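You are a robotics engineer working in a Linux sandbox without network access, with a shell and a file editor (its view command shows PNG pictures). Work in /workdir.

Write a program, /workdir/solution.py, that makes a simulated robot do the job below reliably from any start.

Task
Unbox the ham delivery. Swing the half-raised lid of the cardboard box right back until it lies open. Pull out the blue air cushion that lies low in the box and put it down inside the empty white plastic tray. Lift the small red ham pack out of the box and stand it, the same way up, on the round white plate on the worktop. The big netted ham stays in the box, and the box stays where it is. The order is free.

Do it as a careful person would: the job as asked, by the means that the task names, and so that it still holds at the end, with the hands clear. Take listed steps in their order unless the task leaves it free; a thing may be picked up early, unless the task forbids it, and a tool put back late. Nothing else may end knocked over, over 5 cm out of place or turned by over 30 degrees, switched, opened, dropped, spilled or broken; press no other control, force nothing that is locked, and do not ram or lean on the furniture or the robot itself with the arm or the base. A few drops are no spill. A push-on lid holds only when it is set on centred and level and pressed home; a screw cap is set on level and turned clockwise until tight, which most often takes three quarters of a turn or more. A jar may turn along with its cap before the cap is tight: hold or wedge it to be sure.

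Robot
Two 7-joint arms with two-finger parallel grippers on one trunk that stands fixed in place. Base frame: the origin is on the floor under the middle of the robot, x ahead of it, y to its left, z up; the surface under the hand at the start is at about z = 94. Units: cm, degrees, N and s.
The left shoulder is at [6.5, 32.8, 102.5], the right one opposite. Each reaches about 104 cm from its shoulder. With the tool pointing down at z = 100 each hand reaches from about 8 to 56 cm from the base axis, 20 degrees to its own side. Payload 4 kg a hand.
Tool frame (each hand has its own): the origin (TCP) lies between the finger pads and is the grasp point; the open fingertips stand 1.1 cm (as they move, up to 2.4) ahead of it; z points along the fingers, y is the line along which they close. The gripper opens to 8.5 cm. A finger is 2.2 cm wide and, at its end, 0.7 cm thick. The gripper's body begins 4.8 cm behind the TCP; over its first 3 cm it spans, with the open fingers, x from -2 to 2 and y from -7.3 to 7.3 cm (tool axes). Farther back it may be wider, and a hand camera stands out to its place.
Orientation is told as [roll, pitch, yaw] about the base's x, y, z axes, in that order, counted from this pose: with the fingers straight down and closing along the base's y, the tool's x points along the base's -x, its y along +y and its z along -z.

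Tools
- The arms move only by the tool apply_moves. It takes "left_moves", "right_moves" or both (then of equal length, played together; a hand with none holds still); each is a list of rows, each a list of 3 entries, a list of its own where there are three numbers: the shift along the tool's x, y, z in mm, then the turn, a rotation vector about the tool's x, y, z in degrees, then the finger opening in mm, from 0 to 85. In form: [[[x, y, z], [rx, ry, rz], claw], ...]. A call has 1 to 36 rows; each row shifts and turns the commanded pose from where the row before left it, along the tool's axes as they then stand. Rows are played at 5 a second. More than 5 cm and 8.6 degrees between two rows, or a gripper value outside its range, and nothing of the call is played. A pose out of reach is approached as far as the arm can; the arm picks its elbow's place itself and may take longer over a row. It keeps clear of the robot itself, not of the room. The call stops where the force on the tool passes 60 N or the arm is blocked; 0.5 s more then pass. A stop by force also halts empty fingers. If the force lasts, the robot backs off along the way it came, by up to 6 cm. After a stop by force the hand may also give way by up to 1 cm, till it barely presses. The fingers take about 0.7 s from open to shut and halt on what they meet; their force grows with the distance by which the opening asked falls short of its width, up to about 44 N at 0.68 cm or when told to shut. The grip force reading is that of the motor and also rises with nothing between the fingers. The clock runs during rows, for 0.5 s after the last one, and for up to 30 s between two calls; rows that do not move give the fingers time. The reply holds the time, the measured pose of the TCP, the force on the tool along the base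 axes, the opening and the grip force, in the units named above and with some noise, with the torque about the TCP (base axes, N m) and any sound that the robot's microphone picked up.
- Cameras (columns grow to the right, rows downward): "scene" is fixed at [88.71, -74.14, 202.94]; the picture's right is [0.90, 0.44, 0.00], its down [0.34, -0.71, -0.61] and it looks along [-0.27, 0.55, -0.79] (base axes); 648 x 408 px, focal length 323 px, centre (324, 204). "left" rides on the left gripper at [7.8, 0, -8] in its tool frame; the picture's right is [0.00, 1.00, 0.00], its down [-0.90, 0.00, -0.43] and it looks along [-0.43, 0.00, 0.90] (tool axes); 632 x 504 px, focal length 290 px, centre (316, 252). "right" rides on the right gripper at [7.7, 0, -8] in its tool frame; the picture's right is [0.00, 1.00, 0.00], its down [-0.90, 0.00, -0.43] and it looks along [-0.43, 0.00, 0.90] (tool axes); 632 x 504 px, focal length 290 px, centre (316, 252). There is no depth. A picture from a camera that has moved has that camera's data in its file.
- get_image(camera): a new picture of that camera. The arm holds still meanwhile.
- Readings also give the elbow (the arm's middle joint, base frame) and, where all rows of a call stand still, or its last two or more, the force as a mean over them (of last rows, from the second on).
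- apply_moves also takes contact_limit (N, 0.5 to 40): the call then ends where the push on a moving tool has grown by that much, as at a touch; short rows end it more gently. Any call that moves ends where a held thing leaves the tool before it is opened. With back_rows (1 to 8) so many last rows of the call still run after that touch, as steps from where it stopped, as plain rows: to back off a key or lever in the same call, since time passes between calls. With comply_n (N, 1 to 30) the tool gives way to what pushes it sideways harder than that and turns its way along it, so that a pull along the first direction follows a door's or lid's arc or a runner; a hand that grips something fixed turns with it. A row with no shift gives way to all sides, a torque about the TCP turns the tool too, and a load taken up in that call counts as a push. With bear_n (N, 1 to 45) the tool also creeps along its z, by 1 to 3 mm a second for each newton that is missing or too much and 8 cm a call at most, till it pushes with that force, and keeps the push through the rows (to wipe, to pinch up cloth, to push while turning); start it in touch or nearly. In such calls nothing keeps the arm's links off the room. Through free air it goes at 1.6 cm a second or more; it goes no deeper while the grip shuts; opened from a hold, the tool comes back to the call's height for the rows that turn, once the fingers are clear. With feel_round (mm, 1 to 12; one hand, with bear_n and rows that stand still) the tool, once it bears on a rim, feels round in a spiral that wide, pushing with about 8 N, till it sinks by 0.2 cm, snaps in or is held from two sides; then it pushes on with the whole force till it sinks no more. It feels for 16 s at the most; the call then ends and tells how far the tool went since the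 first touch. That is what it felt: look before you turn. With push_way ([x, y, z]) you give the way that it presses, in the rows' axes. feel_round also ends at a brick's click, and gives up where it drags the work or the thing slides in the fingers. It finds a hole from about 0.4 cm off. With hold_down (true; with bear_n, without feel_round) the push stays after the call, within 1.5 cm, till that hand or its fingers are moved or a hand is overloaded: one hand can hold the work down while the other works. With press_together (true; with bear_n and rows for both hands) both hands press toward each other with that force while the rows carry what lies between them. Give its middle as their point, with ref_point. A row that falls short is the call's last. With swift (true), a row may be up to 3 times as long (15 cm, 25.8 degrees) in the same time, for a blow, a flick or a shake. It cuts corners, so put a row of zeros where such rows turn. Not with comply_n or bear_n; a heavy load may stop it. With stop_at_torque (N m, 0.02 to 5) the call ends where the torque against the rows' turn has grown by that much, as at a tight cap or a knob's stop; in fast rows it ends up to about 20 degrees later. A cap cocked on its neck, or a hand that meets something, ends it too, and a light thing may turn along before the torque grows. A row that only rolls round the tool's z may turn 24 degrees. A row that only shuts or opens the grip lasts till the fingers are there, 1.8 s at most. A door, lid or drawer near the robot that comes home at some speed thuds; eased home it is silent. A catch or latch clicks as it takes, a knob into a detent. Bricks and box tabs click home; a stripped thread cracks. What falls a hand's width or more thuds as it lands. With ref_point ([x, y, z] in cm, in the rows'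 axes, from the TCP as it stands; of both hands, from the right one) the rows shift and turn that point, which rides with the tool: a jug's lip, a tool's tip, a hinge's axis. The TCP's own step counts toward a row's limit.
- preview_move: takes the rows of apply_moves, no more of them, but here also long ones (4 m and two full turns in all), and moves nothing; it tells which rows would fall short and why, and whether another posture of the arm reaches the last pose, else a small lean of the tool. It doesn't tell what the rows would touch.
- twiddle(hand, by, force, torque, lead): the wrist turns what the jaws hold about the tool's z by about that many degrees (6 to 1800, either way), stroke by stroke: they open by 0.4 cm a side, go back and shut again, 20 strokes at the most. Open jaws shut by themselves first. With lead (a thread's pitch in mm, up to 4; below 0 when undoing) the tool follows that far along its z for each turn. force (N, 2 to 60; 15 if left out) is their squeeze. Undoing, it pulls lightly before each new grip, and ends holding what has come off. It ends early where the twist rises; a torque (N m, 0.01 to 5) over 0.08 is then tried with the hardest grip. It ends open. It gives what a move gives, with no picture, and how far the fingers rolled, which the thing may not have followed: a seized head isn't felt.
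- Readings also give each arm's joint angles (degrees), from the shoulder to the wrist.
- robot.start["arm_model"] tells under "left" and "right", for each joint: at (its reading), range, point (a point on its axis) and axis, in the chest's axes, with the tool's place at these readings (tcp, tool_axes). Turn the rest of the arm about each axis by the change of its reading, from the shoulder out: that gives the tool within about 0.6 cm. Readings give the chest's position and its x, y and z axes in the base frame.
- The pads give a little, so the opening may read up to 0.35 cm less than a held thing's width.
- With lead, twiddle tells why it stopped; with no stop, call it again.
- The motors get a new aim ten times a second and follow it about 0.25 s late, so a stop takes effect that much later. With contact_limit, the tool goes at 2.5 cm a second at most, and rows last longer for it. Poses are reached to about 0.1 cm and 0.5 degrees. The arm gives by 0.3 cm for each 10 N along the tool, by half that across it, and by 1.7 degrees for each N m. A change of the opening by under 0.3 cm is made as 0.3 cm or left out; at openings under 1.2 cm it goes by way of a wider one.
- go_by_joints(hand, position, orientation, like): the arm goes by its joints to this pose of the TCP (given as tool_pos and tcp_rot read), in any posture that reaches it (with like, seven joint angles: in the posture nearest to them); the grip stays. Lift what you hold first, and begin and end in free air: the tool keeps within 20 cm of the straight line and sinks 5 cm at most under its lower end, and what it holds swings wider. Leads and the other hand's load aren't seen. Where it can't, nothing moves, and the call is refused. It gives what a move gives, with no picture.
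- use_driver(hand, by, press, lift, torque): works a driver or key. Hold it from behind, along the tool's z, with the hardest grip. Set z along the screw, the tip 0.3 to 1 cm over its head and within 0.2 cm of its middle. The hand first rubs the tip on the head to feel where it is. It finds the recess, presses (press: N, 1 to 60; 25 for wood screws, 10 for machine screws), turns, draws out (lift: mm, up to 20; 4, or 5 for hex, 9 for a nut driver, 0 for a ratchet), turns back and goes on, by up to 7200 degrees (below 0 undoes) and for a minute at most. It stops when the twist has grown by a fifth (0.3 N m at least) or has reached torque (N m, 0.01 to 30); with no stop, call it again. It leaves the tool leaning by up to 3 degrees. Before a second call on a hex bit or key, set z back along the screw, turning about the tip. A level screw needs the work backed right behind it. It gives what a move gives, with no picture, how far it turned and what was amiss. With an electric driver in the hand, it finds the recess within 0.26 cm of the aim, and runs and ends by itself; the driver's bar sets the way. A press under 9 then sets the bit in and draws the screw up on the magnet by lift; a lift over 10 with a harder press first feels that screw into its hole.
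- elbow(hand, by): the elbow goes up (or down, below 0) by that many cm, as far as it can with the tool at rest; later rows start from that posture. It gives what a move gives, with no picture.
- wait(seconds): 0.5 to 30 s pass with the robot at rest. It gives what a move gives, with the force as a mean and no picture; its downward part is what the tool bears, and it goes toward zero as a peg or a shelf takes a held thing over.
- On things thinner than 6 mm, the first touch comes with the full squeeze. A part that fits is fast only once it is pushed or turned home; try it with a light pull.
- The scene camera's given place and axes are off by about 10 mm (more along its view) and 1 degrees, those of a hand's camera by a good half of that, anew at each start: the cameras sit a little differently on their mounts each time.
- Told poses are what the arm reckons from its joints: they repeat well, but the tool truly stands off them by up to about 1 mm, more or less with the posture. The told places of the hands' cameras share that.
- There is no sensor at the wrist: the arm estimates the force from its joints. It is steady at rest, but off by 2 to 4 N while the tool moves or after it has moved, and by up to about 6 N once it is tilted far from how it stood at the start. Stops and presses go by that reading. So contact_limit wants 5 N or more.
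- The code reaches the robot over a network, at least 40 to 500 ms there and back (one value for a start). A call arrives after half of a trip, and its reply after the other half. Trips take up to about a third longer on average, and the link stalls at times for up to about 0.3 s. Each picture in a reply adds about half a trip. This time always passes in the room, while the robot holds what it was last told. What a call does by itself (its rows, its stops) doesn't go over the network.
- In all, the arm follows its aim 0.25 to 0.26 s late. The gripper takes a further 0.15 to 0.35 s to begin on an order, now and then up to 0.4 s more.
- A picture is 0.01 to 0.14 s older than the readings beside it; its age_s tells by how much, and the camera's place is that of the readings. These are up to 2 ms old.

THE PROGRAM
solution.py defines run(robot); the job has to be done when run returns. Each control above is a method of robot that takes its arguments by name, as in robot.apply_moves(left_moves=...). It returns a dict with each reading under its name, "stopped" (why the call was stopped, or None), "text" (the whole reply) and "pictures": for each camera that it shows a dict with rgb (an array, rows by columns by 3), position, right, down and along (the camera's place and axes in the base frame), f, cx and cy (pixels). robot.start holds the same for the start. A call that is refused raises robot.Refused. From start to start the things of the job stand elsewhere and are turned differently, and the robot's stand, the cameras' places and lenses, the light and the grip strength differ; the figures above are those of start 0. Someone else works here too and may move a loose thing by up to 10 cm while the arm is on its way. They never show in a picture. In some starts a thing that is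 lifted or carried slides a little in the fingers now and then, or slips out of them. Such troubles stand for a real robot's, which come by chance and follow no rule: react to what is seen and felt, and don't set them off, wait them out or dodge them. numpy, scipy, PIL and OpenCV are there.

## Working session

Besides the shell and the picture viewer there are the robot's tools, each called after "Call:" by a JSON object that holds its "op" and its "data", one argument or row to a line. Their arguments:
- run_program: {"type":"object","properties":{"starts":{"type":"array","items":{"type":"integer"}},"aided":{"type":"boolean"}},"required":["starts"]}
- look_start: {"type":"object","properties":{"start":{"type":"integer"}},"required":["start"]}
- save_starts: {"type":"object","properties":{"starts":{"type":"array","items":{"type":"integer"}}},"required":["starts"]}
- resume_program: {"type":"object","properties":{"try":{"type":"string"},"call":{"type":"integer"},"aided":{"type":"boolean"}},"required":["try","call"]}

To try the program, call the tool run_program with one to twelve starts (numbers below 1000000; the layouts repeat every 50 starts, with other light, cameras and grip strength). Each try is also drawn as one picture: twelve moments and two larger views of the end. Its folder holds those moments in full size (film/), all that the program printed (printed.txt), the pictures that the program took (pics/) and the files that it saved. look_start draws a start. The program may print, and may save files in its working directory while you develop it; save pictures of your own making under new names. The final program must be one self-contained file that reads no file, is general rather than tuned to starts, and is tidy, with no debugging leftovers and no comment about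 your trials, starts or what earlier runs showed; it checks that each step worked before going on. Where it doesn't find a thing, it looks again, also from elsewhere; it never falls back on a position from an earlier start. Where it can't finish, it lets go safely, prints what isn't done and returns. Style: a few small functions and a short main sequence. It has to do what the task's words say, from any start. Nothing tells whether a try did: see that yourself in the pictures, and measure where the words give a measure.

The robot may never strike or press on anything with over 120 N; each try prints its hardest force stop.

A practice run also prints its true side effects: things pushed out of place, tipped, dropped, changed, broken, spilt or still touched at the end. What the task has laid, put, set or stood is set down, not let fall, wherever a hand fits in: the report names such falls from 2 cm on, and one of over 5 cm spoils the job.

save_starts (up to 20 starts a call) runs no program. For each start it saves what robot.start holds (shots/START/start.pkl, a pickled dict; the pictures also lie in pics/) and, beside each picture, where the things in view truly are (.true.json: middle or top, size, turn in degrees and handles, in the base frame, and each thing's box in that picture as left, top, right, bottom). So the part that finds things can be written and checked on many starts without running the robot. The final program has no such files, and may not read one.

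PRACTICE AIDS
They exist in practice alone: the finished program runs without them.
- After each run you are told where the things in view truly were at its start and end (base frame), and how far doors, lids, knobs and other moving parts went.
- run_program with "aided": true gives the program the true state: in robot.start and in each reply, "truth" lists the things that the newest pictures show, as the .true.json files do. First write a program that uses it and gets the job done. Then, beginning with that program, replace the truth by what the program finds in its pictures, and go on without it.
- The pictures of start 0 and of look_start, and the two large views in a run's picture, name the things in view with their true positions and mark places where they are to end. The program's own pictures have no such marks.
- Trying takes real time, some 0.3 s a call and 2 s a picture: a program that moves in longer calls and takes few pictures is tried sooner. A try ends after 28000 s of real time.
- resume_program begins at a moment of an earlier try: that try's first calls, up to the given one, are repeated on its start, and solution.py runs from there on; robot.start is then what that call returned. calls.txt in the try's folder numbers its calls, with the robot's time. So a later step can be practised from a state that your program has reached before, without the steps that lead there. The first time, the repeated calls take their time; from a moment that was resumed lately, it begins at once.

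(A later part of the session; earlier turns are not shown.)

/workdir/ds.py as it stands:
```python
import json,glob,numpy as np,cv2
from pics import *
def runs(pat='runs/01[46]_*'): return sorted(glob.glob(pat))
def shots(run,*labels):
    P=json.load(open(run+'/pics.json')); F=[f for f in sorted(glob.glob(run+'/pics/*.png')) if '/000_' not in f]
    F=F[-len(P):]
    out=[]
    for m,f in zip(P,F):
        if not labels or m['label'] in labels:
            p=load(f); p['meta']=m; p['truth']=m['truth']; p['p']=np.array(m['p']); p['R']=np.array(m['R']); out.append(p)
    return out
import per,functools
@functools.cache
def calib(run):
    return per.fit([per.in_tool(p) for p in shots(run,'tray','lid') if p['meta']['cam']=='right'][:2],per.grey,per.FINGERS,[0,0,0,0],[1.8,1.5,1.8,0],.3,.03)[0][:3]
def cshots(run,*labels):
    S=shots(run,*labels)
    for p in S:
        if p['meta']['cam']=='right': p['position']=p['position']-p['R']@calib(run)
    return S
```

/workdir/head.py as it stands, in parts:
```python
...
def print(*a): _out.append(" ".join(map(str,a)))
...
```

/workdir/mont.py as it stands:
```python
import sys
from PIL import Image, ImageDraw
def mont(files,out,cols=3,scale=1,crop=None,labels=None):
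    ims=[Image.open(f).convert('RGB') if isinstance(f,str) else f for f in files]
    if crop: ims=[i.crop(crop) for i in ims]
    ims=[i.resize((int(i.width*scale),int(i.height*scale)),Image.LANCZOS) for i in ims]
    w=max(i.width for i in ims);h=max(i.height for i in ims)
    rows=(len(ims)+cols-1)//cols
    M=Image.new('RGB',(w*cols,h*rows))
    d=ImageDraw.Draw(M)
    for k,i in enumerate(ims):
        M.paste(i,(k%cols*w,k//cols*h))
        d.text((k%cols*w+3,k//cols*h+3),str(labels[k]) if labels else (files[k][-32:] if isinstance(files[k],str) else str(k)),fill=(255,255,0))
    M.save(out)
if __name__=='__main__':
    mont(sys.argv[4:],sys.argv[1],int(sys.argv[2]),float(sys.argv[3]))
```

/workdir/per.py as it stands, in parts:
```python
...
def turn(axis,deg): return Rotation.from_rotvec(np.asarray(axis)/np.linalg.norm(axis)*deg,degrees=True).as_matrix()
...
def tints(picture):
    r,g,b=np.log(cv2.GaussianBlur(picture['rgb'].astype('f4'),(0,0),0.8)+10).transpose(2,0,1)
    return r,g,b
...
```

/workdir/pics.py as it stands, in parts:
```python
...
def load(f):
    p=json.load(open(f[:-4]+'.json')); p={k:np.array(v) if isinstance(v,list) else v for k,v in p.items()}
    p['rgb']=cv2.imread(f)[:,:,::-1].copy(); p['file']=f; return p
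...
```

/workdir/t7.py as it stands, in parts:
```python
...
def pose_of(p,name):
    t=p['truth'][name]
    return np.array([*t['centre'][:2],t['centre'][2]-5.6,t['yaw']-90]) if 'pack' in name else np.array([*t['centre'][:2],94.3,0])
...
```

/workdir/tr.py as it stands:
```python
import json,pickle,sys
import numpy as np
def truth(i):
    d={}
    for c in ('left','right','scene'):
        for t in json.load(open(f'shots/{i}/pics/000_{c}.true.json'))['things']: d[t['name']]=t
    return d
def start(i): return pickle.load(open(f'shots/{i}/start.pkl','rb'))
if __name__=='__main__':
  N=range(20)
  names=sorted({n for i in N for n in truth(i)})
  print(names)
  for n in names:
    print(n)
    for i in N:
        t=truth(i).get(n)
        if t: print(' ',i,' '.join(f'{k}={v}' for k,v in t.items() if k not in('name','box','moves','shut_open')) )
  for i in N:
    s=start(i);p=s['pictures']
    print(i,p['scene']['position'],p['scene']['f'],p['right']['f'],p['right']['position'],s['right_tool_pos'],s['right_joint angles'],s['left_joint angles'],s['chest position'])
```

View /workdir/tmp/a.png

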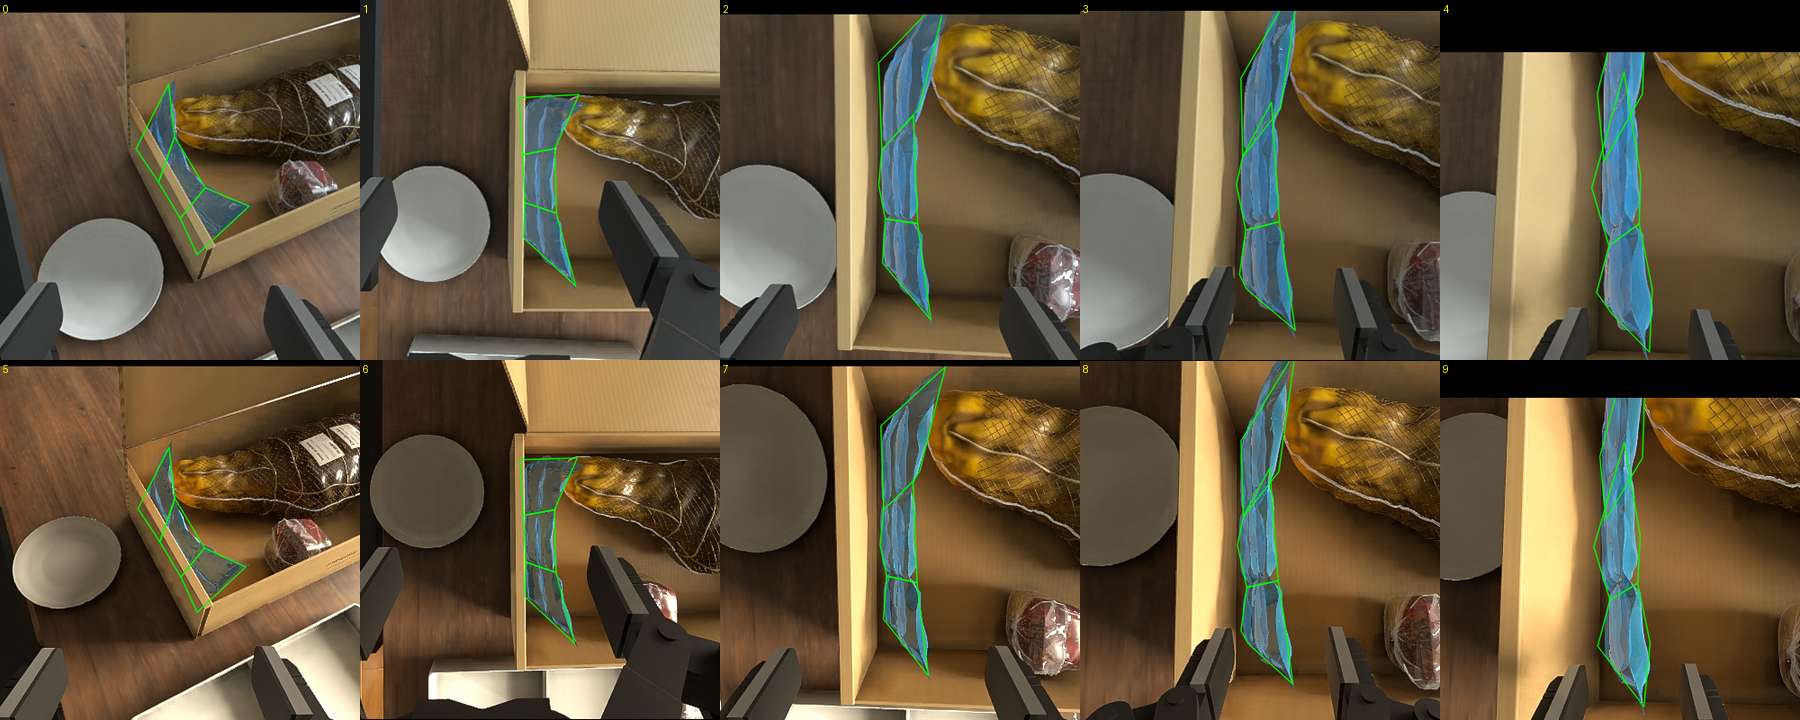

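```bash
cd /workdir && cat > t9.py <<'EOF'
from t7 import *
V=np.load('tmp/cushion.npy'); CU=[V[i] for i in [[0,1,2,3,4,5],[6,7,8,9,10,11],[2,3,8,9,12,13]]]
def e(pose,p): 
    d=pose-pose_of(p,'short air cushion'); d[3]=(d[3]+180)%360-180; return f"{d[0]:4.1f} {d[1]:4.1f} {d[3]:3.0f}"
def blue2(p): r,g,b=tints(p); return np.clip(b-r,-0.3,0.4)/0.4
for tint in blue,blue2:
  for r in runs():
    o=r[-7:]
    for lab,span,blur in(('lid',[20,12,0,40],1.5),('cushion1',[20,12,0,40],1.5),('cushion2',[12,12,0,30],1.),('cushion3',[12,12,0,30],1.),('pack1',[20,12,0,40],1.5)):
        p=cshots(r,lab)[0]; q=pose_of(cshots(r,'lid')[0],'short air cushion'); pose,s=fit([p],tint,CU,q+[.3*span[0],.2*span[1],0,10],span,blur,.12)
        o+=f' | {e(pose,p) if lab!="pack1" else "absent"} {s:.2f}'
    print(o)
EOF
time python3 t9.py
```

```text
_start6 | -0.4 -0.2   1 0.35 | -0.5  0.2  -0 0.26 | -0.2  0.1   0 0.46 | -0.1  0.0  -0 0.30 | absent 0.03
start13 |  0.2 -0.1  -3 0.36 |  0.2 -0.2  -1 0.54 |  0.2 -0.0  -1 0.46 |  0.3 -0.0  -1 0.28 | absent 0.02
start14 |  0.3  0.0  -2 0.41 |  0.2 -0.2  -1 0.52 |  0.2 -0.2   0 0.49 |  0.1  0.1  -0 0.29 | absent 0.04
start15 |  0.2  0.1   1 0.36 | -0.0  0.2   0 0.50 | -0.1  0.0   1 0.47 | -0.0  0.1   0 0.30 | absent 0.01
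start16 | -0.2 -0.1   2 0.25 | -0.0  0.2  -0 0.35 | -0.1  0.1   1 0.47 | -0.1 -0.1   0 0.35 | absent 0.03
start17 |  0.2 -0.3   2 0.39 |  0.1  0.0   0 0.50 |  0.2 -0.2   1 0.47 |  0.1 -0.2   1 0.37 | absent 0.02
start18 | -0.2  0.0   1 0.31 | -0.0  0.3  -1 0.49 | -0.1  0.3  -0 0.47 | -0.1  0.2  -0 0.33 | absent 0.02
start19 |  0.4  0.2  -2 0.40 |  0.0  0.1  -0 0.51 |  0.0  0.0   0 0.48 | -0.1  0.0  -0 0.33 | absent 0.04
_start4 | -0.3 -0.5   1 0.34 |  0.0 -0.2  -1 0.49 | -0.0 -0.3  -0 0.46 | -0.0 -0.2  -1 0.34 | absent 0.01
_start6 | -0.3 -0.1   1 0.39 | -0.5  0.3  -0 0.28 | -0.2  0.0   0 0.48 | -0.1  0.1  -0 0.32 | absent 0.05
start13 | -0.2 -0.4  -0 0.39 |  0.2 -0.3  -1 0.55 |  0.2 -0.0  -1 0.47 |  0.2 -0.3  -1 0.31 | absent 0.05
start14 |  0.0 -0.2   0 0.43 |  0.2 -0.1  -1 0.54 |  0.2 -0.2  -0 0.49 |  0.1  0.0  -1 0.33 | absent 0.05
start15 |  0.1 -0.0   1 0.41 | -0.0  0.2   0 0.53 | -0.1  0.0   1 0.48 | -0.1  0.1   0 0.32 | absent 0.02
start16 | -0.2 -0.2   2 0.30 | -0.0  0.1   0 0.36 | -0.1  0.0   0 0.48 | -0.2 -0.0   1 0.37 | absent 0.04
start17 |  0.2 -0.2   2 0.41 |  0.1  0.1   0 0.51 |  0.1  0.0   0 0.49 |  0.0 -0.1   1 0.40 | absent 0.07
start18 | -0.2  0.1   1 0.36 | -0.0  0.3  -1 0.51 | -0.1  0.2  -0 0.48 | -0.1  0.1  -0 0.36 | absent 0.07
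start19 |  0.0  0.1   1 0.43 |  0.0  0.1  -0 0.52 |  0.0  0.1   0 0.49 | -0.1 -0.0  -0 0.36 | absent 0.08
_start4 |  0.2 -0.3  -2 0.38 |  0.0 -0.2  -1 0.49 | -0.0 -0.2  -0 0.47 | -0.0 -0.2  -0 0.36 | absent 0.03
real	0m26.522s
user	0m27.216s
sys	0m1.667s
```

```bash
cd /workdir && cat > t10.py <<'EOF'
from t7 import *
import tr
print([ (j['range']) for j in tr.start(0)['arm_model']['right']['joints']] if 'joints' in tr.start(0)['arm_model']['right'] else tr.start(0)['arm_model']['right'])
for r in runs()[1:]:
    T=shots(r,'tray after')[0]['truth']; t=T['cutlery tray']; R=turn(Z,(t['yaw']+90)%180-90)
    print(r[-7:],((np.array(T['short air cushion']['corners'])-[*t['centre'][:2],94])@R).round(1).tolist())
def unit(v): return np.array(v,float)/np.linalg.norm(v)
def frame(z,y): z=unit(z); y=unit(y-z*(y@z)); return np.column_stack([np.cross(y,z),y,z])
M=np.load('tmp/pack.npy')-[0,0,5.6]
RESTS=[(np.eye(3),5.6)]+[(frame(-np.array(n),Z).T,3.5) for n in((0,-1,0),(.25,.97,0),(.99,0,.12),(-.99,0,-.12))]
def rank(S,g):
    o=[]
    for R,h in RESTS:
        pose,s=fit(S,meat,[M@R.T],[g[0],g[1],94.4+h,0],[8,8,.4,180],1,.12); o.append((s,pose))
    return ' '.join(f'{s:.2f}' for s,_ in o),max(o,key=lambda a:a[0])[1].round(1)
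for r in runs()[:5]:
    S=cshots(r,'pack1','pack2')[:2]; print(r[-7:],*rank(S,S[0]['truth']['small ham pack']['centre']),'single',rank(S[:1],S[0]['truth']['small ham pack']['centre'])[0])
    S=cshots(r,'pack after0','pack after')
    if S: print('  plate',*rank(S,S[0]['truth']['small ham pack']['centre']))
S=cshots(runs()[0])[-2:]; print('lying',*rank(S,[70,-23]),S[0]['truth']['small ham pack'],rank(S[1:],[70,-23]))
EOF
time python3 t10.py
```

```text
{'at': [116.81, -42.11, 59.97, 92.79, 37.24, 107.3, 128.11], 'range': [[-175.0, 175.0], [-126.0, 126.0], [-175.0, 175.0], [2.0, 145.0], [-175.0, 175.0], [-117.0, 117.0], [-175.0, 175.0]], 'point': [[6.0, -33.0, -12.84], [6.48, -32.76, 0.0], [13.41, -45.06, 15.61], [19.31, -57.43, 31.58], [31.13, -41.57, 38.19], [37.36, -33.62, 41.35], [37.32, -33.54, 24.61]], 'axis': [[0.0, 0.0, 1.0], [-0.8925, -0.4511, 0.0], [-0.3025, 0.5985, -0.7418], [-0.7363, 0.3475, 0.5806], [-0.5898, -0.7501, -0.299], [-0.7868, 0.6171, 0.0038], [0.002, -0.0037, 1.0]], 'slides': [False, False, False, False, False, False, False], 'tcp': [37.29, -33.49, 10.4], 'tool_axes': [[-1.0, 0.0, 0.002], [0.0, 1.0, 0.0037], [-0.002, 0.0037, -1.0]]}
start13 [[-8.4, -7.7, 4.8], [15.3, -9.0, 1.6], [17.4, 8.3, 1.6], [-8.0, 7.6, 5.0]]
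start14 [[-8.6, -8.0, 4.8], [15.0, -10.2, 1.8], [17.8, 7.1, 1.6], [-7.7, 7.3, 4.8]]
start15 [[-9.3, -7.7, 5.4], [14.2, -9.3, 1.5], [16.5, 8.1, 1.5], [-8.7, 7.6, 5.7]]
start16 [[-8.5, -8.3, 4.8], [15.1, -10.0, 1.7], [17.6, 7.3, 1.6], [-7.8, 7.0, 4.8]]
start17 [[-8.6, -8.0, 4.8], [15.0, -10.2, 1.8], [17.7, 7.1, 1.6], [-7.7, 7.2, 4.8]]
start18 [[-8.6, -7.9, 4.8], [15.0, -10.3, 1.8], [17.8, 7.0, 1.6], [-7.7, 7.3, 4.8]]
start19 [[-8.5, -8.0, 4.8], [15.1, -9.9, 1.8], [17.6, 7.4, 1.6], [-7.8, 7.2, 4.8]]
_start4 [[-7.9, 7.4, 4.9], [-8.4, -7.9, 4.8], [15.2, -9.2, 1.6], [17.4, 8.1, 1.6]]
_start6 0.40 0.23 0.27 0.20 0.22 [ 71.6 -28.6  99.9  -0.6] single 0.40 0.29 0.38 0.31 0.30
start13 0.42 0.25 0.25 0.21 0.22 [ 71.9 -13.9  99.9  -0.9] single 0.42 0.31 0.40 0.33 0.32
  plate 0.37 0.20 0.23 0.15 0.17 [ 36.2  -9.4 100.   -6. ]
start14 0.45 0.24 0.26 0.20 0.21 [ 71.8 -23.5 100.1  -1.9] single 0.47 0.30 0.41 0.32 0.32
  plate 0.36 0.20 0.23 0.17 0.18 [ 37.  -21.9  99.7  -1.9]
start15 0.49 0.28 0.30 0.24 0.26 [ 71.8 -23.5 100.   -0.2] single 0.52 0.32 0.45 0.38 0.33
  plate 0.38 0.20 0.26 0.17 0.18 [ 35.6  -5.4 100.   -1.2]
start16 0.42 0.25 0.24 0.22 0.22 [ 76.8 -23.6  99.8   3.2] single 0.46 0.28 0.37 0.32 0.37
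  plate 0.38 0.21 0.26 0.18 0.20 [ 40.3 -10.6 100.3  -1. ]
lying 0.26 0.21 0.27 0.21 0.22 [ 69.6 -22.   98.3 -17.7] {'name': 'small ham pack', 'centre': [69.5, -22.4, 97.9], 'size': [8.8, 7.3, 11.2], 'yaw': 169.0, 'tilt': 92, 'foot_top_z': [92.3, 103.4]} ('0.32 0.22 0.29 0.27 0.27', array([ 69.6, -21.8,  99.6, -20.7]))
real	0m13.436s
user	0m13.397s
sys	0m1.222s
```

```bash
cd /workdir && ls && cat lib.py && echo ------- && cat head.py && echo ------- && cat x10.py
```

```text
ds.py
head.py
kin.py
lib.py
mont.py
per.py
pics
pics.py
pr.sh
runs
shots
solution.py
start0
t1.py
t10.py
t2.py
t3.py
t4.py
t5.py
t6.py
t7.py
t8.py
t9.py
tmp
tr.py
x1.py
x10.py
x11.py
x12.py
x2.py
x3.py
x4.py
x5.py
x6.py
x7.py
x8.py
x9.py
import numpy as np, cv2
from scipy.spatial.transform import Rotation as Rot
DOWN = np.diag([-1.0, 1.0, -1.0])
def unit(v):
    v=np.asarray(v,float); return v/np.linalg.norm(v)
def frame(z, y):
    z=unit(z); y=np.asarray(y,float); y=unit(y-z*(y@z)); return np.column_stack([np.cross(y,z),y,z])
def turn(axis,deg): return Rot.from_rotvec(unit(axis)*deg,degrees=True).as_matrix()
def rpy(R): return Rot.from_matrix(R@DOWN).as_euler('xyz',degrees=True)
def of_rpy(*a): return Rot.from_euler('xyz',a,degrees=True).as_matrix()@DOWN
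class Arm:
    def __init__(s,robot,hand):
        s.robot=robot; s.hand=hand; s.last=robot.start; s.claw=min(85,10*robot.start[hand+'_finger_gap'])
    def read(s,k): return s.last[f'{s.hand}_{k}']
    @property
    def p(s): return np.array(s.read('tool_pos'),float)
    @property
    def R(s): return of_rpy(*s.read('tcp_rot'))
    def rows(s,poses,step=3.5,deg=7):
        p,R=s.p,s.R; rows=[]
        for q,Q in poses:
            q=np.asarray(q,float); Q=R if Q is None else Q
            rv=Rot.from_matrix(R.T@Q).as_rotvec(degrees=True)
            n=max(1,int(np.ceil(max(np.linalg.norm(q-p)/step,np.linalg.norm(rv)/deg))))
            d=(q-p)/n; dR=Rot.from_rotvec(rv/n,degrees=True).as_matrix()
            for _ in range(n):
                rows.append([(10*R.T@d).tolist(),(rv/n).tolist(),s.claw]); R=R@dR
            p,R=q,Q
        return rows
    def go(s,*poses,step=3.5,deg=7,**kw):
        rows=s.rows(poses,step,deg)
        for i in range(0,len(rows),36):
            s.last=s.robot.apply_moves(**{s.hand+'_moves':rows[i:i+36]},**kw)
            if s.last['stopped']: break
        s.log(poses[-1][0]); return s.last['stopped']
    def grip(s,mm,n=4):
        s.claw=mm; s.last=s.robot.apply_moves(**{s.hand+'_moves':[[[0,0,0],[0,0,0],mm]]*n}); s.log()
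    def joints(s,p,R,like=None):
        kw={} if like is None else {'like':list(like)}
        s.last=s.robot.go_by_joints(hand=s.hand,position=list(map(float,p)),orientation=rpy(R).tolist(),**kw); s.log(p)
    def log(s,aim=None):
        extra=[l for l in s.last['text'].split('\n') if not l.startswith(('right joints','left joints','left_','right_','time','chest','pictures','truth'))]
        print(f"t={s.last['time']} {s.hand[0]} p={s.read('tool_pos')} err={None if aim is None else round(float(np.linalg.norm(s.p-aim)),2)} r={s.read('tcp_rot')} F={s.read('wrist_force')} gap={s.read('finger_gap')}/{s.read('finger_force')} q={np.round(s.read('joint angles')).astype(int).tolist()}",' | '.join(extra)[:200])
def things(reply): return {t['name']:t for t in reply['truth']}
def show(robot,*names,cam='scene'):
    r=robot.get_image(camera=cam); T=things(r)
    for n in T:
        if any(k in n for k in names): print('   ',{k:v for k,v in T[n].items() if k in('name','centre','now','corners','top_z','yaw','tilt','foot_top_z')})
    return r
-------
X,Y,Z=np.eye(3)
SH=np.array([6.5,-32.8,102.5])
def reachable(p,R,lim=71.5):
    d=p-31*R[:,2]-SH; n=np.linalg.norm(d)
    if n>lim: return False
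    beta=np.degrees(np.arccos(np.clip((31.4**2+n*n-42.1**2)/(2*31.4*n),-1,1)))
    return np.degrees(np.arccos(d@R[:,2]/n))-beta<112
def lean(p,R,lim=71.5):
    p=np.array(p,float); ax=np.cross(p-SH,Z)
    for t in range(0,40):
        Q=turn(ax,t)@R
        if reachable(p,Q,lim): break
    return p,Q
import json
_out=[]; _pics=[]; T={}
def print(*a): _out.append(" ".join(map(str,a)))
def get(robot,label,name=None,cam='right'):
    r=robot.get_image(camera=cam); t=things(r); T.update(t)
    _pics.append(dict(label=label,cam=cam,truth={k:dict(v) for k,v in T.items()},seen=list(t),**ARM()))
    if name:
        print('   ',label,name in t,{k:v for k,v in T[name].items() if k in('name','centre','now','corners','yaw','tilt')}); return T[name]
def run(robot):
    try: main(robot)
    finally:
        open("log.txt","w").write("\n".join(_out)+"\n"); json.dump(_pics,open('pics.json','w'),default=lambda o:np.asarray(o).tolist())
V=turn(X,25)@of_rpy(0,0,-90)
def above(p): return lean(np.array(p,float)-V@[7.8,0,-8],V)
def view(t,d,R=None,lim=70):
    R=V if R is None else R
    t=np.array(t,float); ax=np.cross(t-SH,Z); off=np.array([7.8,0,-8])+d*np.array([-.23,0,.97])
    for a in range(0,60):
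        Q=turn(ax,a)@R
        if reachable(t-Q@off,Q,lim): break
    return t-Q@off,Q
V10=turn(X,10)@of_rpy(0,0,-90)
-------
X,Y,Z=np.eye(3)
SH=np.array([6.5,-32.8,102.5])
def reachable(p,R,lim=71.5):
    d=p-31*R[:,2]-SH; n=np.linalg.norm(d)
    if n>lim: return False
    beta=np.degrees(np.arccos(np.clip((31.4**2+n*n-42.1**2)/(2*31.4*n),-1,1)))
    return np.degrees(np.arccos(d@R[:,2]/n))-beta<112
def lean(p,R,lim=71.5):
    p=np.array(p,float); ax=np.cross(p-SH,Z)
    for t in range(0,40):
        Q=turn(ax,t)@R
        if reachable(p,Q,lim): break
    return p,Q
import json
_out=[]; _pics=[]; T={}
def print(*a): _out.append(" ".join(map(str,a)))
def get(robot,label,name=None,cam='right'):
    r=robot.get_image(camera=cam); t=things(r); T.update(t)
    _pics.append(dict(label=label,cam=cam,truth={k:dict(v) for k,v in T.items()},seen=list(t),**ARM()))
    if name:
        print('   ',label,name in t,{k:v for k,v in T[name].items() if k in('name','centre','now','corners','yaw','tilt')}); return T[name]
def run(robot):
    try: main(robot)
    finally:
        open("log.txt","w").write("\n".join(_out)+"\n"); json.dump(_pics,open('pics.json','w'),default=lambda o:np.asarray(o).tolist())
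V=turn(X,25)@of_rpy(0,0,-90)
def above(p): return lean(np.array(p,float)-V@[7.8,0,-8],V)
def view(t,d,R=None,lim=70):
    R=V if R is None else R
    t=np.array(t,float); ax=np.cross(t-SH,Z); off=np.array([7.8,0,-8])+d*np.array([-.23,0,.97])
    for a in range(0,60):
        Q=turn(ax,a)@R
        if reachable(t-Q@off,Q,lim): break
    return t-Q@off,Q
V10=turn(X,10)@of_rpy(0,0,-90)
def main(robot):
    T.update(things(robot.start))
    hx,hy,hz=T['far side flap']['pivot']
    A=Arm(robot,'right'); L=Arm(robot,'left')
    global ARM; ARM=lambda: dict(p=A.p,R=A.R,gap=A.read('finger_gap'))
    L.go(([27,45,118],None))
    A.joints([34,-45,124],of_rpy(0,0,-90),like=[-20,0,0,85,0,90,70])
    A.go(lean([hx-10,hy-38,126],turn(Z,-25)@turn(X,50)@of_rpy(0,0,-90))); get(robot,'box')
    def pose(a,r=19):
        a=np.radians(a); p=np.array([hx+14,hy-r*np.cos(a),hz+r*np.sin(a)])
        return p,frame([0.55,0.8,-0.3],[0,0,-1])
    A.claw=0
    A.go(([hx+2,hy-36,124],pose(0)[1]))
    A.go(pose(50),*[pose(a) for a in range(60,121,10)],step=2)
    A.go(pose(60)); A.claw=85
    A.go(above([hx-4,hy-8,142])); get(robot,'lid','box lid'); get(robot,'lid',cam='scene')
    # cushion
    W=turn(X,30)@of_rpy(0,0,-90)
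    for attempt in range(3):
        t=T['cutlery tray']['centre']
        A.go(view(t,38,V10)); get(robot,'tray','cutlery tray')
        c=np.array(T['short air cushion']['centre'])
        A.go(view(c,30,turn(Y,20)@V10)); get(robot,'cushion1','short air cushion')
        A.claw=45
        A.go(lean(c+[2.5,-10,15],W))
        C=get(robot,'cushion2','short air cushion'); c=np.array(C['centre'])
        if C['top_z']<106: print('FLAT'); break
        g=c+[2.3,-9.2,5.3]; R=turn(Y,8)@W
        A.go(lean(g-6*R[:,2],R)); get(robot,'cushion3')
        A.go(lean(g,R),step=1,contact_limit=8); R=A.R
        A.grip(0)
        if A.go(lean(g+[0.5,0,5],R),step=1): continue
        if A.go(lean(g+[-1,-1,18],W),step=1.5): continue
        get(robot,'cushion held','short air cushion')
        for k in range(2):
            tr=T['cutlery tray']
            t=np.array(tr['centre']); yaw=(tr['yaw']+90)%180-90
            Rz=turn(Z,yaw); t[2]=98
            t=t+Rz@[4.0-9.2,0,0]
            def pose(a,dy,dz): return t+Rz@[0,dy,dz], Rz@turn(Y,5)@turn(Z,-84)@turn(Y,a)@R
            if A.go(lean(*pose(10+25*k,-2*k,24-10*k)),step=2.5): break
            get(robot,'tray held%d'%k,'short air cushion');print(T['cutlery tray']['centre'])
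        if A.last['stopped']: continue
        A.go(pose(55,-3.5,9),step=1.5)
        A.go(pose(55,-3.7,4.0),step=1,contact_limit=8); get(robot,'laid','short air cushion')
        A.grip(40)
        A.go((A.p-6*A.R[:,2]+[0,0,1],None),step=1)
        A.go(lean(*pose(15,-6,18)))
        break
    t=T['cutlery tray']['centre']; A.claw=85
    A.go(view(t,38,V10)); get(robot,'tray after','short air cushion'); print(T['cutlery tray']['centre'],T['cutlery tray']['yaw'])
    t=T['side plate']['centre']
    A.go(view(t,38,V10)); get(robot,'plate','side plate')
    W=of_rpy(0,0,-90)
    # pack
    for attempt in range(4):
        A.claw=85
        P=T['small ham pack']; p=np.array(P['centre'])
        A.go(view(p,30,V10)); P=get(robot,'pack1','small ham pack')
        if P['tilt']>15:
            for Q in (turn(X,-20)@W,turn(Y,-25)@V10,turn(X,30)@V10,turn(Y,15)@V10): A.go(view(p,27,Q)); get(robot,'lying')
            print('TIPPED'); return
        for k in range(2):
            p=np.array(P['centre']); R=turn(Z,P['yaw']%180-90)@turn(Y,-7)@W
            g=p+[-.15,-.4,1.3]
            A.go(lean(g-(11,7)[k]*R[:,2],R,73)); P=get(robot,'pack%d'%(k+2),'small ham pack')
        p=np.array(P['centre']); g=p+[-.15,-.4,1.3]
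        A.go(lean(g-5*R[:,2],R,73),lean(g,R,73),step=1,contact_limit=8)
        A.grip(0); get(robot,'pack gripped','small ham pack')
        if A.go(lean(g+[-.3,.5,3],R,73),step=1): get(robot,'slip','small ham pack'); continue
        if A.go(lean(g+[-1.5,1,10],R,73),lean(g+[-5,1,18],R),step=1.5): get(robot,'slip','small ham pack'); continue
        get(robot,'pack lifted','small ham pack')
        pl=np.array(T['side plate']['centre']); R=turn(Y,-7)@W
        if A.go(([pl[0],pl[1]-.4,g[2]+18],R),step=2.5): get(robot,'slip','small ham pack'); continue
        get(robot,'plate held0','small ham pack')
        pl=np.array(T['side plate']['centre'])
        if A.go(([pl[0],pl[1]-.4,g[2]+4],R),step=1.5): get(robot,'slip','small ham pack'); continue
        get(robot,'plate held1','small ham pack'); print(T['side plate']['centre'])
        A.go(([pl[0],pl[1]-.4,g[2]-1.5],R),step=.3,contact_limit=6)
        A.grip(85)
        A.go((A.p-14*A.R[:,2],None),step=1.5); get(robot,'pack after0','small ham pack')
        A.go(view(pl,38,V10)); get(robot,'pack after','small ham pack')
        break
    print('END')
```

```bash
cd /workdir && cat per.py && echo ------- && cat ds.py && echo ------ && cat pr.sh && echo ----- && cat mont.py && echo ---- && cat pics.py && ls runs
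```

```text
import numpy as np, cv2, itertools
from scipy.spatial.transform import Rotation
X,Y,Z=np.eye(3)
def turn(axis,deg): return Rotation.from_rotvec(np.asarray(axis)/np.linalg.norm(axis)*deg,degrees=True).as_matrix()
def block(xs,ys,zs): return np.array(list(itertools.product(xs,ys,zs)),float)
ANG=np.radians(np.arange(0,360,15)+7)
FAN=np.column_stack([np.cos(ANG),np.sin(ANG)]).astype('f4')
def tints(picture):
    r,g,b=np.log(cv2.GaussianBlur(picture['rgb'].astype('f4'),(0,0),0.8)+10).transpose(2,0,1)
    return r,g,b
def grey(p): r,g,b=tints(p); return np.minimum(b-r,0)/0.2
def card(p): r,g,b=tints(p); return np.clip((g-b)-0.6*(r-g),0,0.6)/0.2
def blue(p): r,g,b=tints(p); return np.clip(b-r,-0.1,0.3)/0.25
def meat(p): r,g,b=tints(p); return np.minimum(r+b-2*g,0.2)/0.25
def project(picture,points):
    axes=np.column_stack([picture[k] for k in('right','down','along')])
    local=(points-picture['position'])@axes
    return (picture['f']*local[...,:2]/np.maximum(local[...,2:],1)+[picture['cx']-.5,picture['cy']-.5]).astype('f4')
def hull(picture,points):
    uv=project(picture,points)
    return np.take_along_axis(uv,(uv@FAN.T).argmax(1)[...,None],1)
def outline_match(picture,tint,parts,blur):
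    dist=np.linalg.norm(parts[0].mean((0,1))-picture['position'])
    gap=max(1.5,blur*picture['f']/dist)
    tint=cv2.blur(tint,(int(gap)|1,)*2)
    total=weight=0
    for points in parts:
        corners=hull(picture,points)
        sides=np.roll(corners,-1,1)-corners
        length=np.linalg.norm(sides,axis=2)
        out=sides[...,::-1]*np.float32([gap,-gap])/(length[...,None]+1e-6)
        spots=corners[:,:,None]+sides[:,:,None]*np.linspace(.06,.94,8,dtype='f4')[:,None]
        inner,outer=(cv2.remap(tint,(spots+s*out[:,:,None]).reshape(len(points),-1,2),None,cv2.INTER_LINEAR,borderValue=np.nan) for s in(-1,1))
        step=np.tanh(inner-outer)*length.repeat(8,1)
        total+=np.nansum(step,1); weight+=(np.isfinite(step)*length.repeat(8,1)).sum(1)
    return total/(weight.mean()+1)
def placed(parts,poses):
    R=Rotation.from_rotvec(poses[:,3:]*Z,degrees=True).as_matrix()
    return [part@R.transpose(0,2,1)+poses[:,None,:3] for part in parts]
def fit(pictures,tint,parts,guess,span,blur,fine=0.1):
    rng=np.random.default_rng(0)
    tints_=[tint(p) for p in pictures]
    size=max(np.linalg.norm(part[:,:2],axis=1).max() for part in parts)
    guess,span=np.array(guess,float),np.array(span,float)
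    scale=np.array([1,1,1,60/size])
    n=int(np.clip(np.prod(1+2*span/(blur*scale)),400,6000))
    poses=guess+span*rng.uniform(-1,1,(n,4))
    while True:
        shapes=placed(parts,poses)
        score=np.mean([outline_match(p,t,shapes,blur) for p,t in zip(pictures,tints_)],0)
        best=poses[np.argsort(-score)[:10]]
        if blur<fine: return best.mean(0) if 0 else best[0],score.max()
        poses=np.clip(np.repeat(best,30,0)+0.6*blur*scale*rng.normal(size=(300,4)),guess-span,guess+span)
        poses[0]=best[0]
        blur*=0.65
def draw(p,parts,pose,col=(0,255,0),im=None):
    im=p['rgb'].copy() if im is None else im
    for s in placed(parts,np.array([pose],float)):
        cv2.polylines(im,[np.int32(hull(p,s)[0]*16)],True,col,1,cv2.LINE_AA,4)
    return im
TRAY=[np.vstack([block((-20,20),(-11.3,11.3),(4,)),block((-19.6,19.6),(-10.9,10.9),(0,))])]
PLATE=[np.column_stack([9.95*FAN,np.full(24,1.9)])]
FINGERS=[block((-1.1,1.1),(4.45*s,5.3*s),(-2.6,1.2)) for s in(-1,1)]
def in_tool(p):
    q=dict(p); q['position']=p['R'].T@(p['position']-p['p'])
    for k in('right','down','along'): q[k]=p['R'].T@p[k]
    return q
LID=np.array([[x*s,-r,-n] for s in(-1,1) for x,r,n in((29.9,0,0),(29.9,31.2,0),(29.9,42,4.5),(34,7,11),(35.5,35,11.5))])
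def lid(angle): return LID@turn(X,-angle).T+[0,15.5,14.5]
BOX=[block((-31.7,31.7),(-15.4,15.4),(0,14.3))]
-------
import json,glob,numpy as np,cv2
from pics import *
def runs(pat='runs/01[46]_*'): return sorted(glob.glob(pat))
def shots(run,*labels):
    P=json.load(open(run+'/pics.json')); F=[f for f in sorted(glob.glob(run+'/pics/*.png')) if '/000_' not in f]
    F=F[-len(P):]
    out=[]
    for m,f in zip(P,F):
        if not labels or m['label'] in labels:
            p=load(f); p['meta']=m; p['truth']=m['truth']; p['p']=np.array(m['p']); p['R']=np.array(m['R']); out.append(p)
    return out
import per,functools
@functools.cache
def calib(run):
    return per.fit([per.in_tool(p) for p in shots(run,'tray','lid') if p['meta']['cam']=='right'][:2],per.grey,per.FINGERS,[0,0,0,0],[1.8,1.5,1.8,0],.3,.03)[0][:3]
def cshots(run,*labels):
    S=shots(run,*labels)
    for p in S:
        if p['meta']['cam']=='right': p['position']=p['position']-p['R']@calib(run)
    return S
------
#!/bin/bash
f=$(find runs/$1* -name log.txt | head -1); [ -z "$f" ] && f=$(ls runs/$1*/printed.txt)
sed "s/pics=\[\]//; s/'name': //; s/'//g; s/ el=\[[^]]*\]//; s/, /,/g; s/foot_top_z/z/; s/short air //; s/small ham //; s/the force on the tool changed.*/TOUCH/; s/right hand out of reach,approached as far as the arm can/REACH/; s/; the commanded.*//" $f | cut -c1-${2:-190}
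-----
import sys
from PIL import Image, ImageDraw
def mont(files,out,cols=3,scale=1,crop=None,labels=None):
    ims=[Image.open(f).convert('RGB') if isinstance(f,str) else f for f in files]
    if crop: ims=[i.crop(crop) for i in ims]
    ims=[i.resize((int(i.width*scale),int(i.height*scale)),Image.LANCZOS) for i in ims]
    w=max(i.width for i in ims);h=max(i.height for i in ims)
    rows=(len(ims)+cols-1)//cols
    M=Image.new('RGB',(w*cols,h*rows))
    d=ImageDraw.Draw(M)
    for k,i in enumerate(ims):
        M.paste(i,(k%cols*w,k//cols*h))
        d.text((k%cols*w+3,k//cols*h+3),str(labels[k]) if labels else (files[k][-32:] if isinstance(files[k],str) else str(k)),fill=(255,255,0))
    M.save(out)
if __name__=='__main__':
    mont(sys.argv[4:],sys.argv[1],int(sys.argv[2]),float(sys.argv[3]))
----
import json,glob,numpy as np,cv2
def load(f):
    p=json.load(open(f[:-4]+'.json')); p={k:np.array(v) if isinstance(v,list) else v for k,v in p.items()}
    p['rgb']=cv2.imread(f)[:,:,::-1].copy(); p['file']=f; return p
def proj(p,X):
    d=np.asarray(X,float)-p['position']; z=d@p['along']
    return np.stack([p['cx']+p['f']*(d@p['right'])/z,p['cy']+p['f']*(d@p['down'])/z],-1)
def ray(p,uv):
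    d=p['along']+(uv[0]-p['cx'])/p['f']*p['right']+(uv[1]-p['cy'])/p['f']*p['down']; return d/np.linalg.norm(d)
def tri(obs):
    A=np.zeros((3,3));b=np.zeros(3)
    for p,uv in obs:
        d=ray(p,uv);M=np.eye(3)-np.outer(d,d);A+=M;b+=M@p['position']
    X=np.linalg.solve(A,b); return X.round(2),[round(float(np.linalg.norm(proj(p,X)-uv)),1) for p,uv in obs]
def onz(p,uv,z):
    d=ray(p,uv); return p['position']+d*(z-p['position'][2])/d[2]
002_start1
003_start1
004_start1
005_start1
006_start1
007_start0
008_start1
009_start0
010_start2
010_start3
010_start8
010_start9
011_start10
011_start11
011_start12
011_start4
011_start5
011_start6
011_start7
011_start8
012_start2
014_start6
015_start6
016_start13
016_start14
016_start15
016_start16
016_start17
016_start18
016_start19
016_start4
017_start15
```

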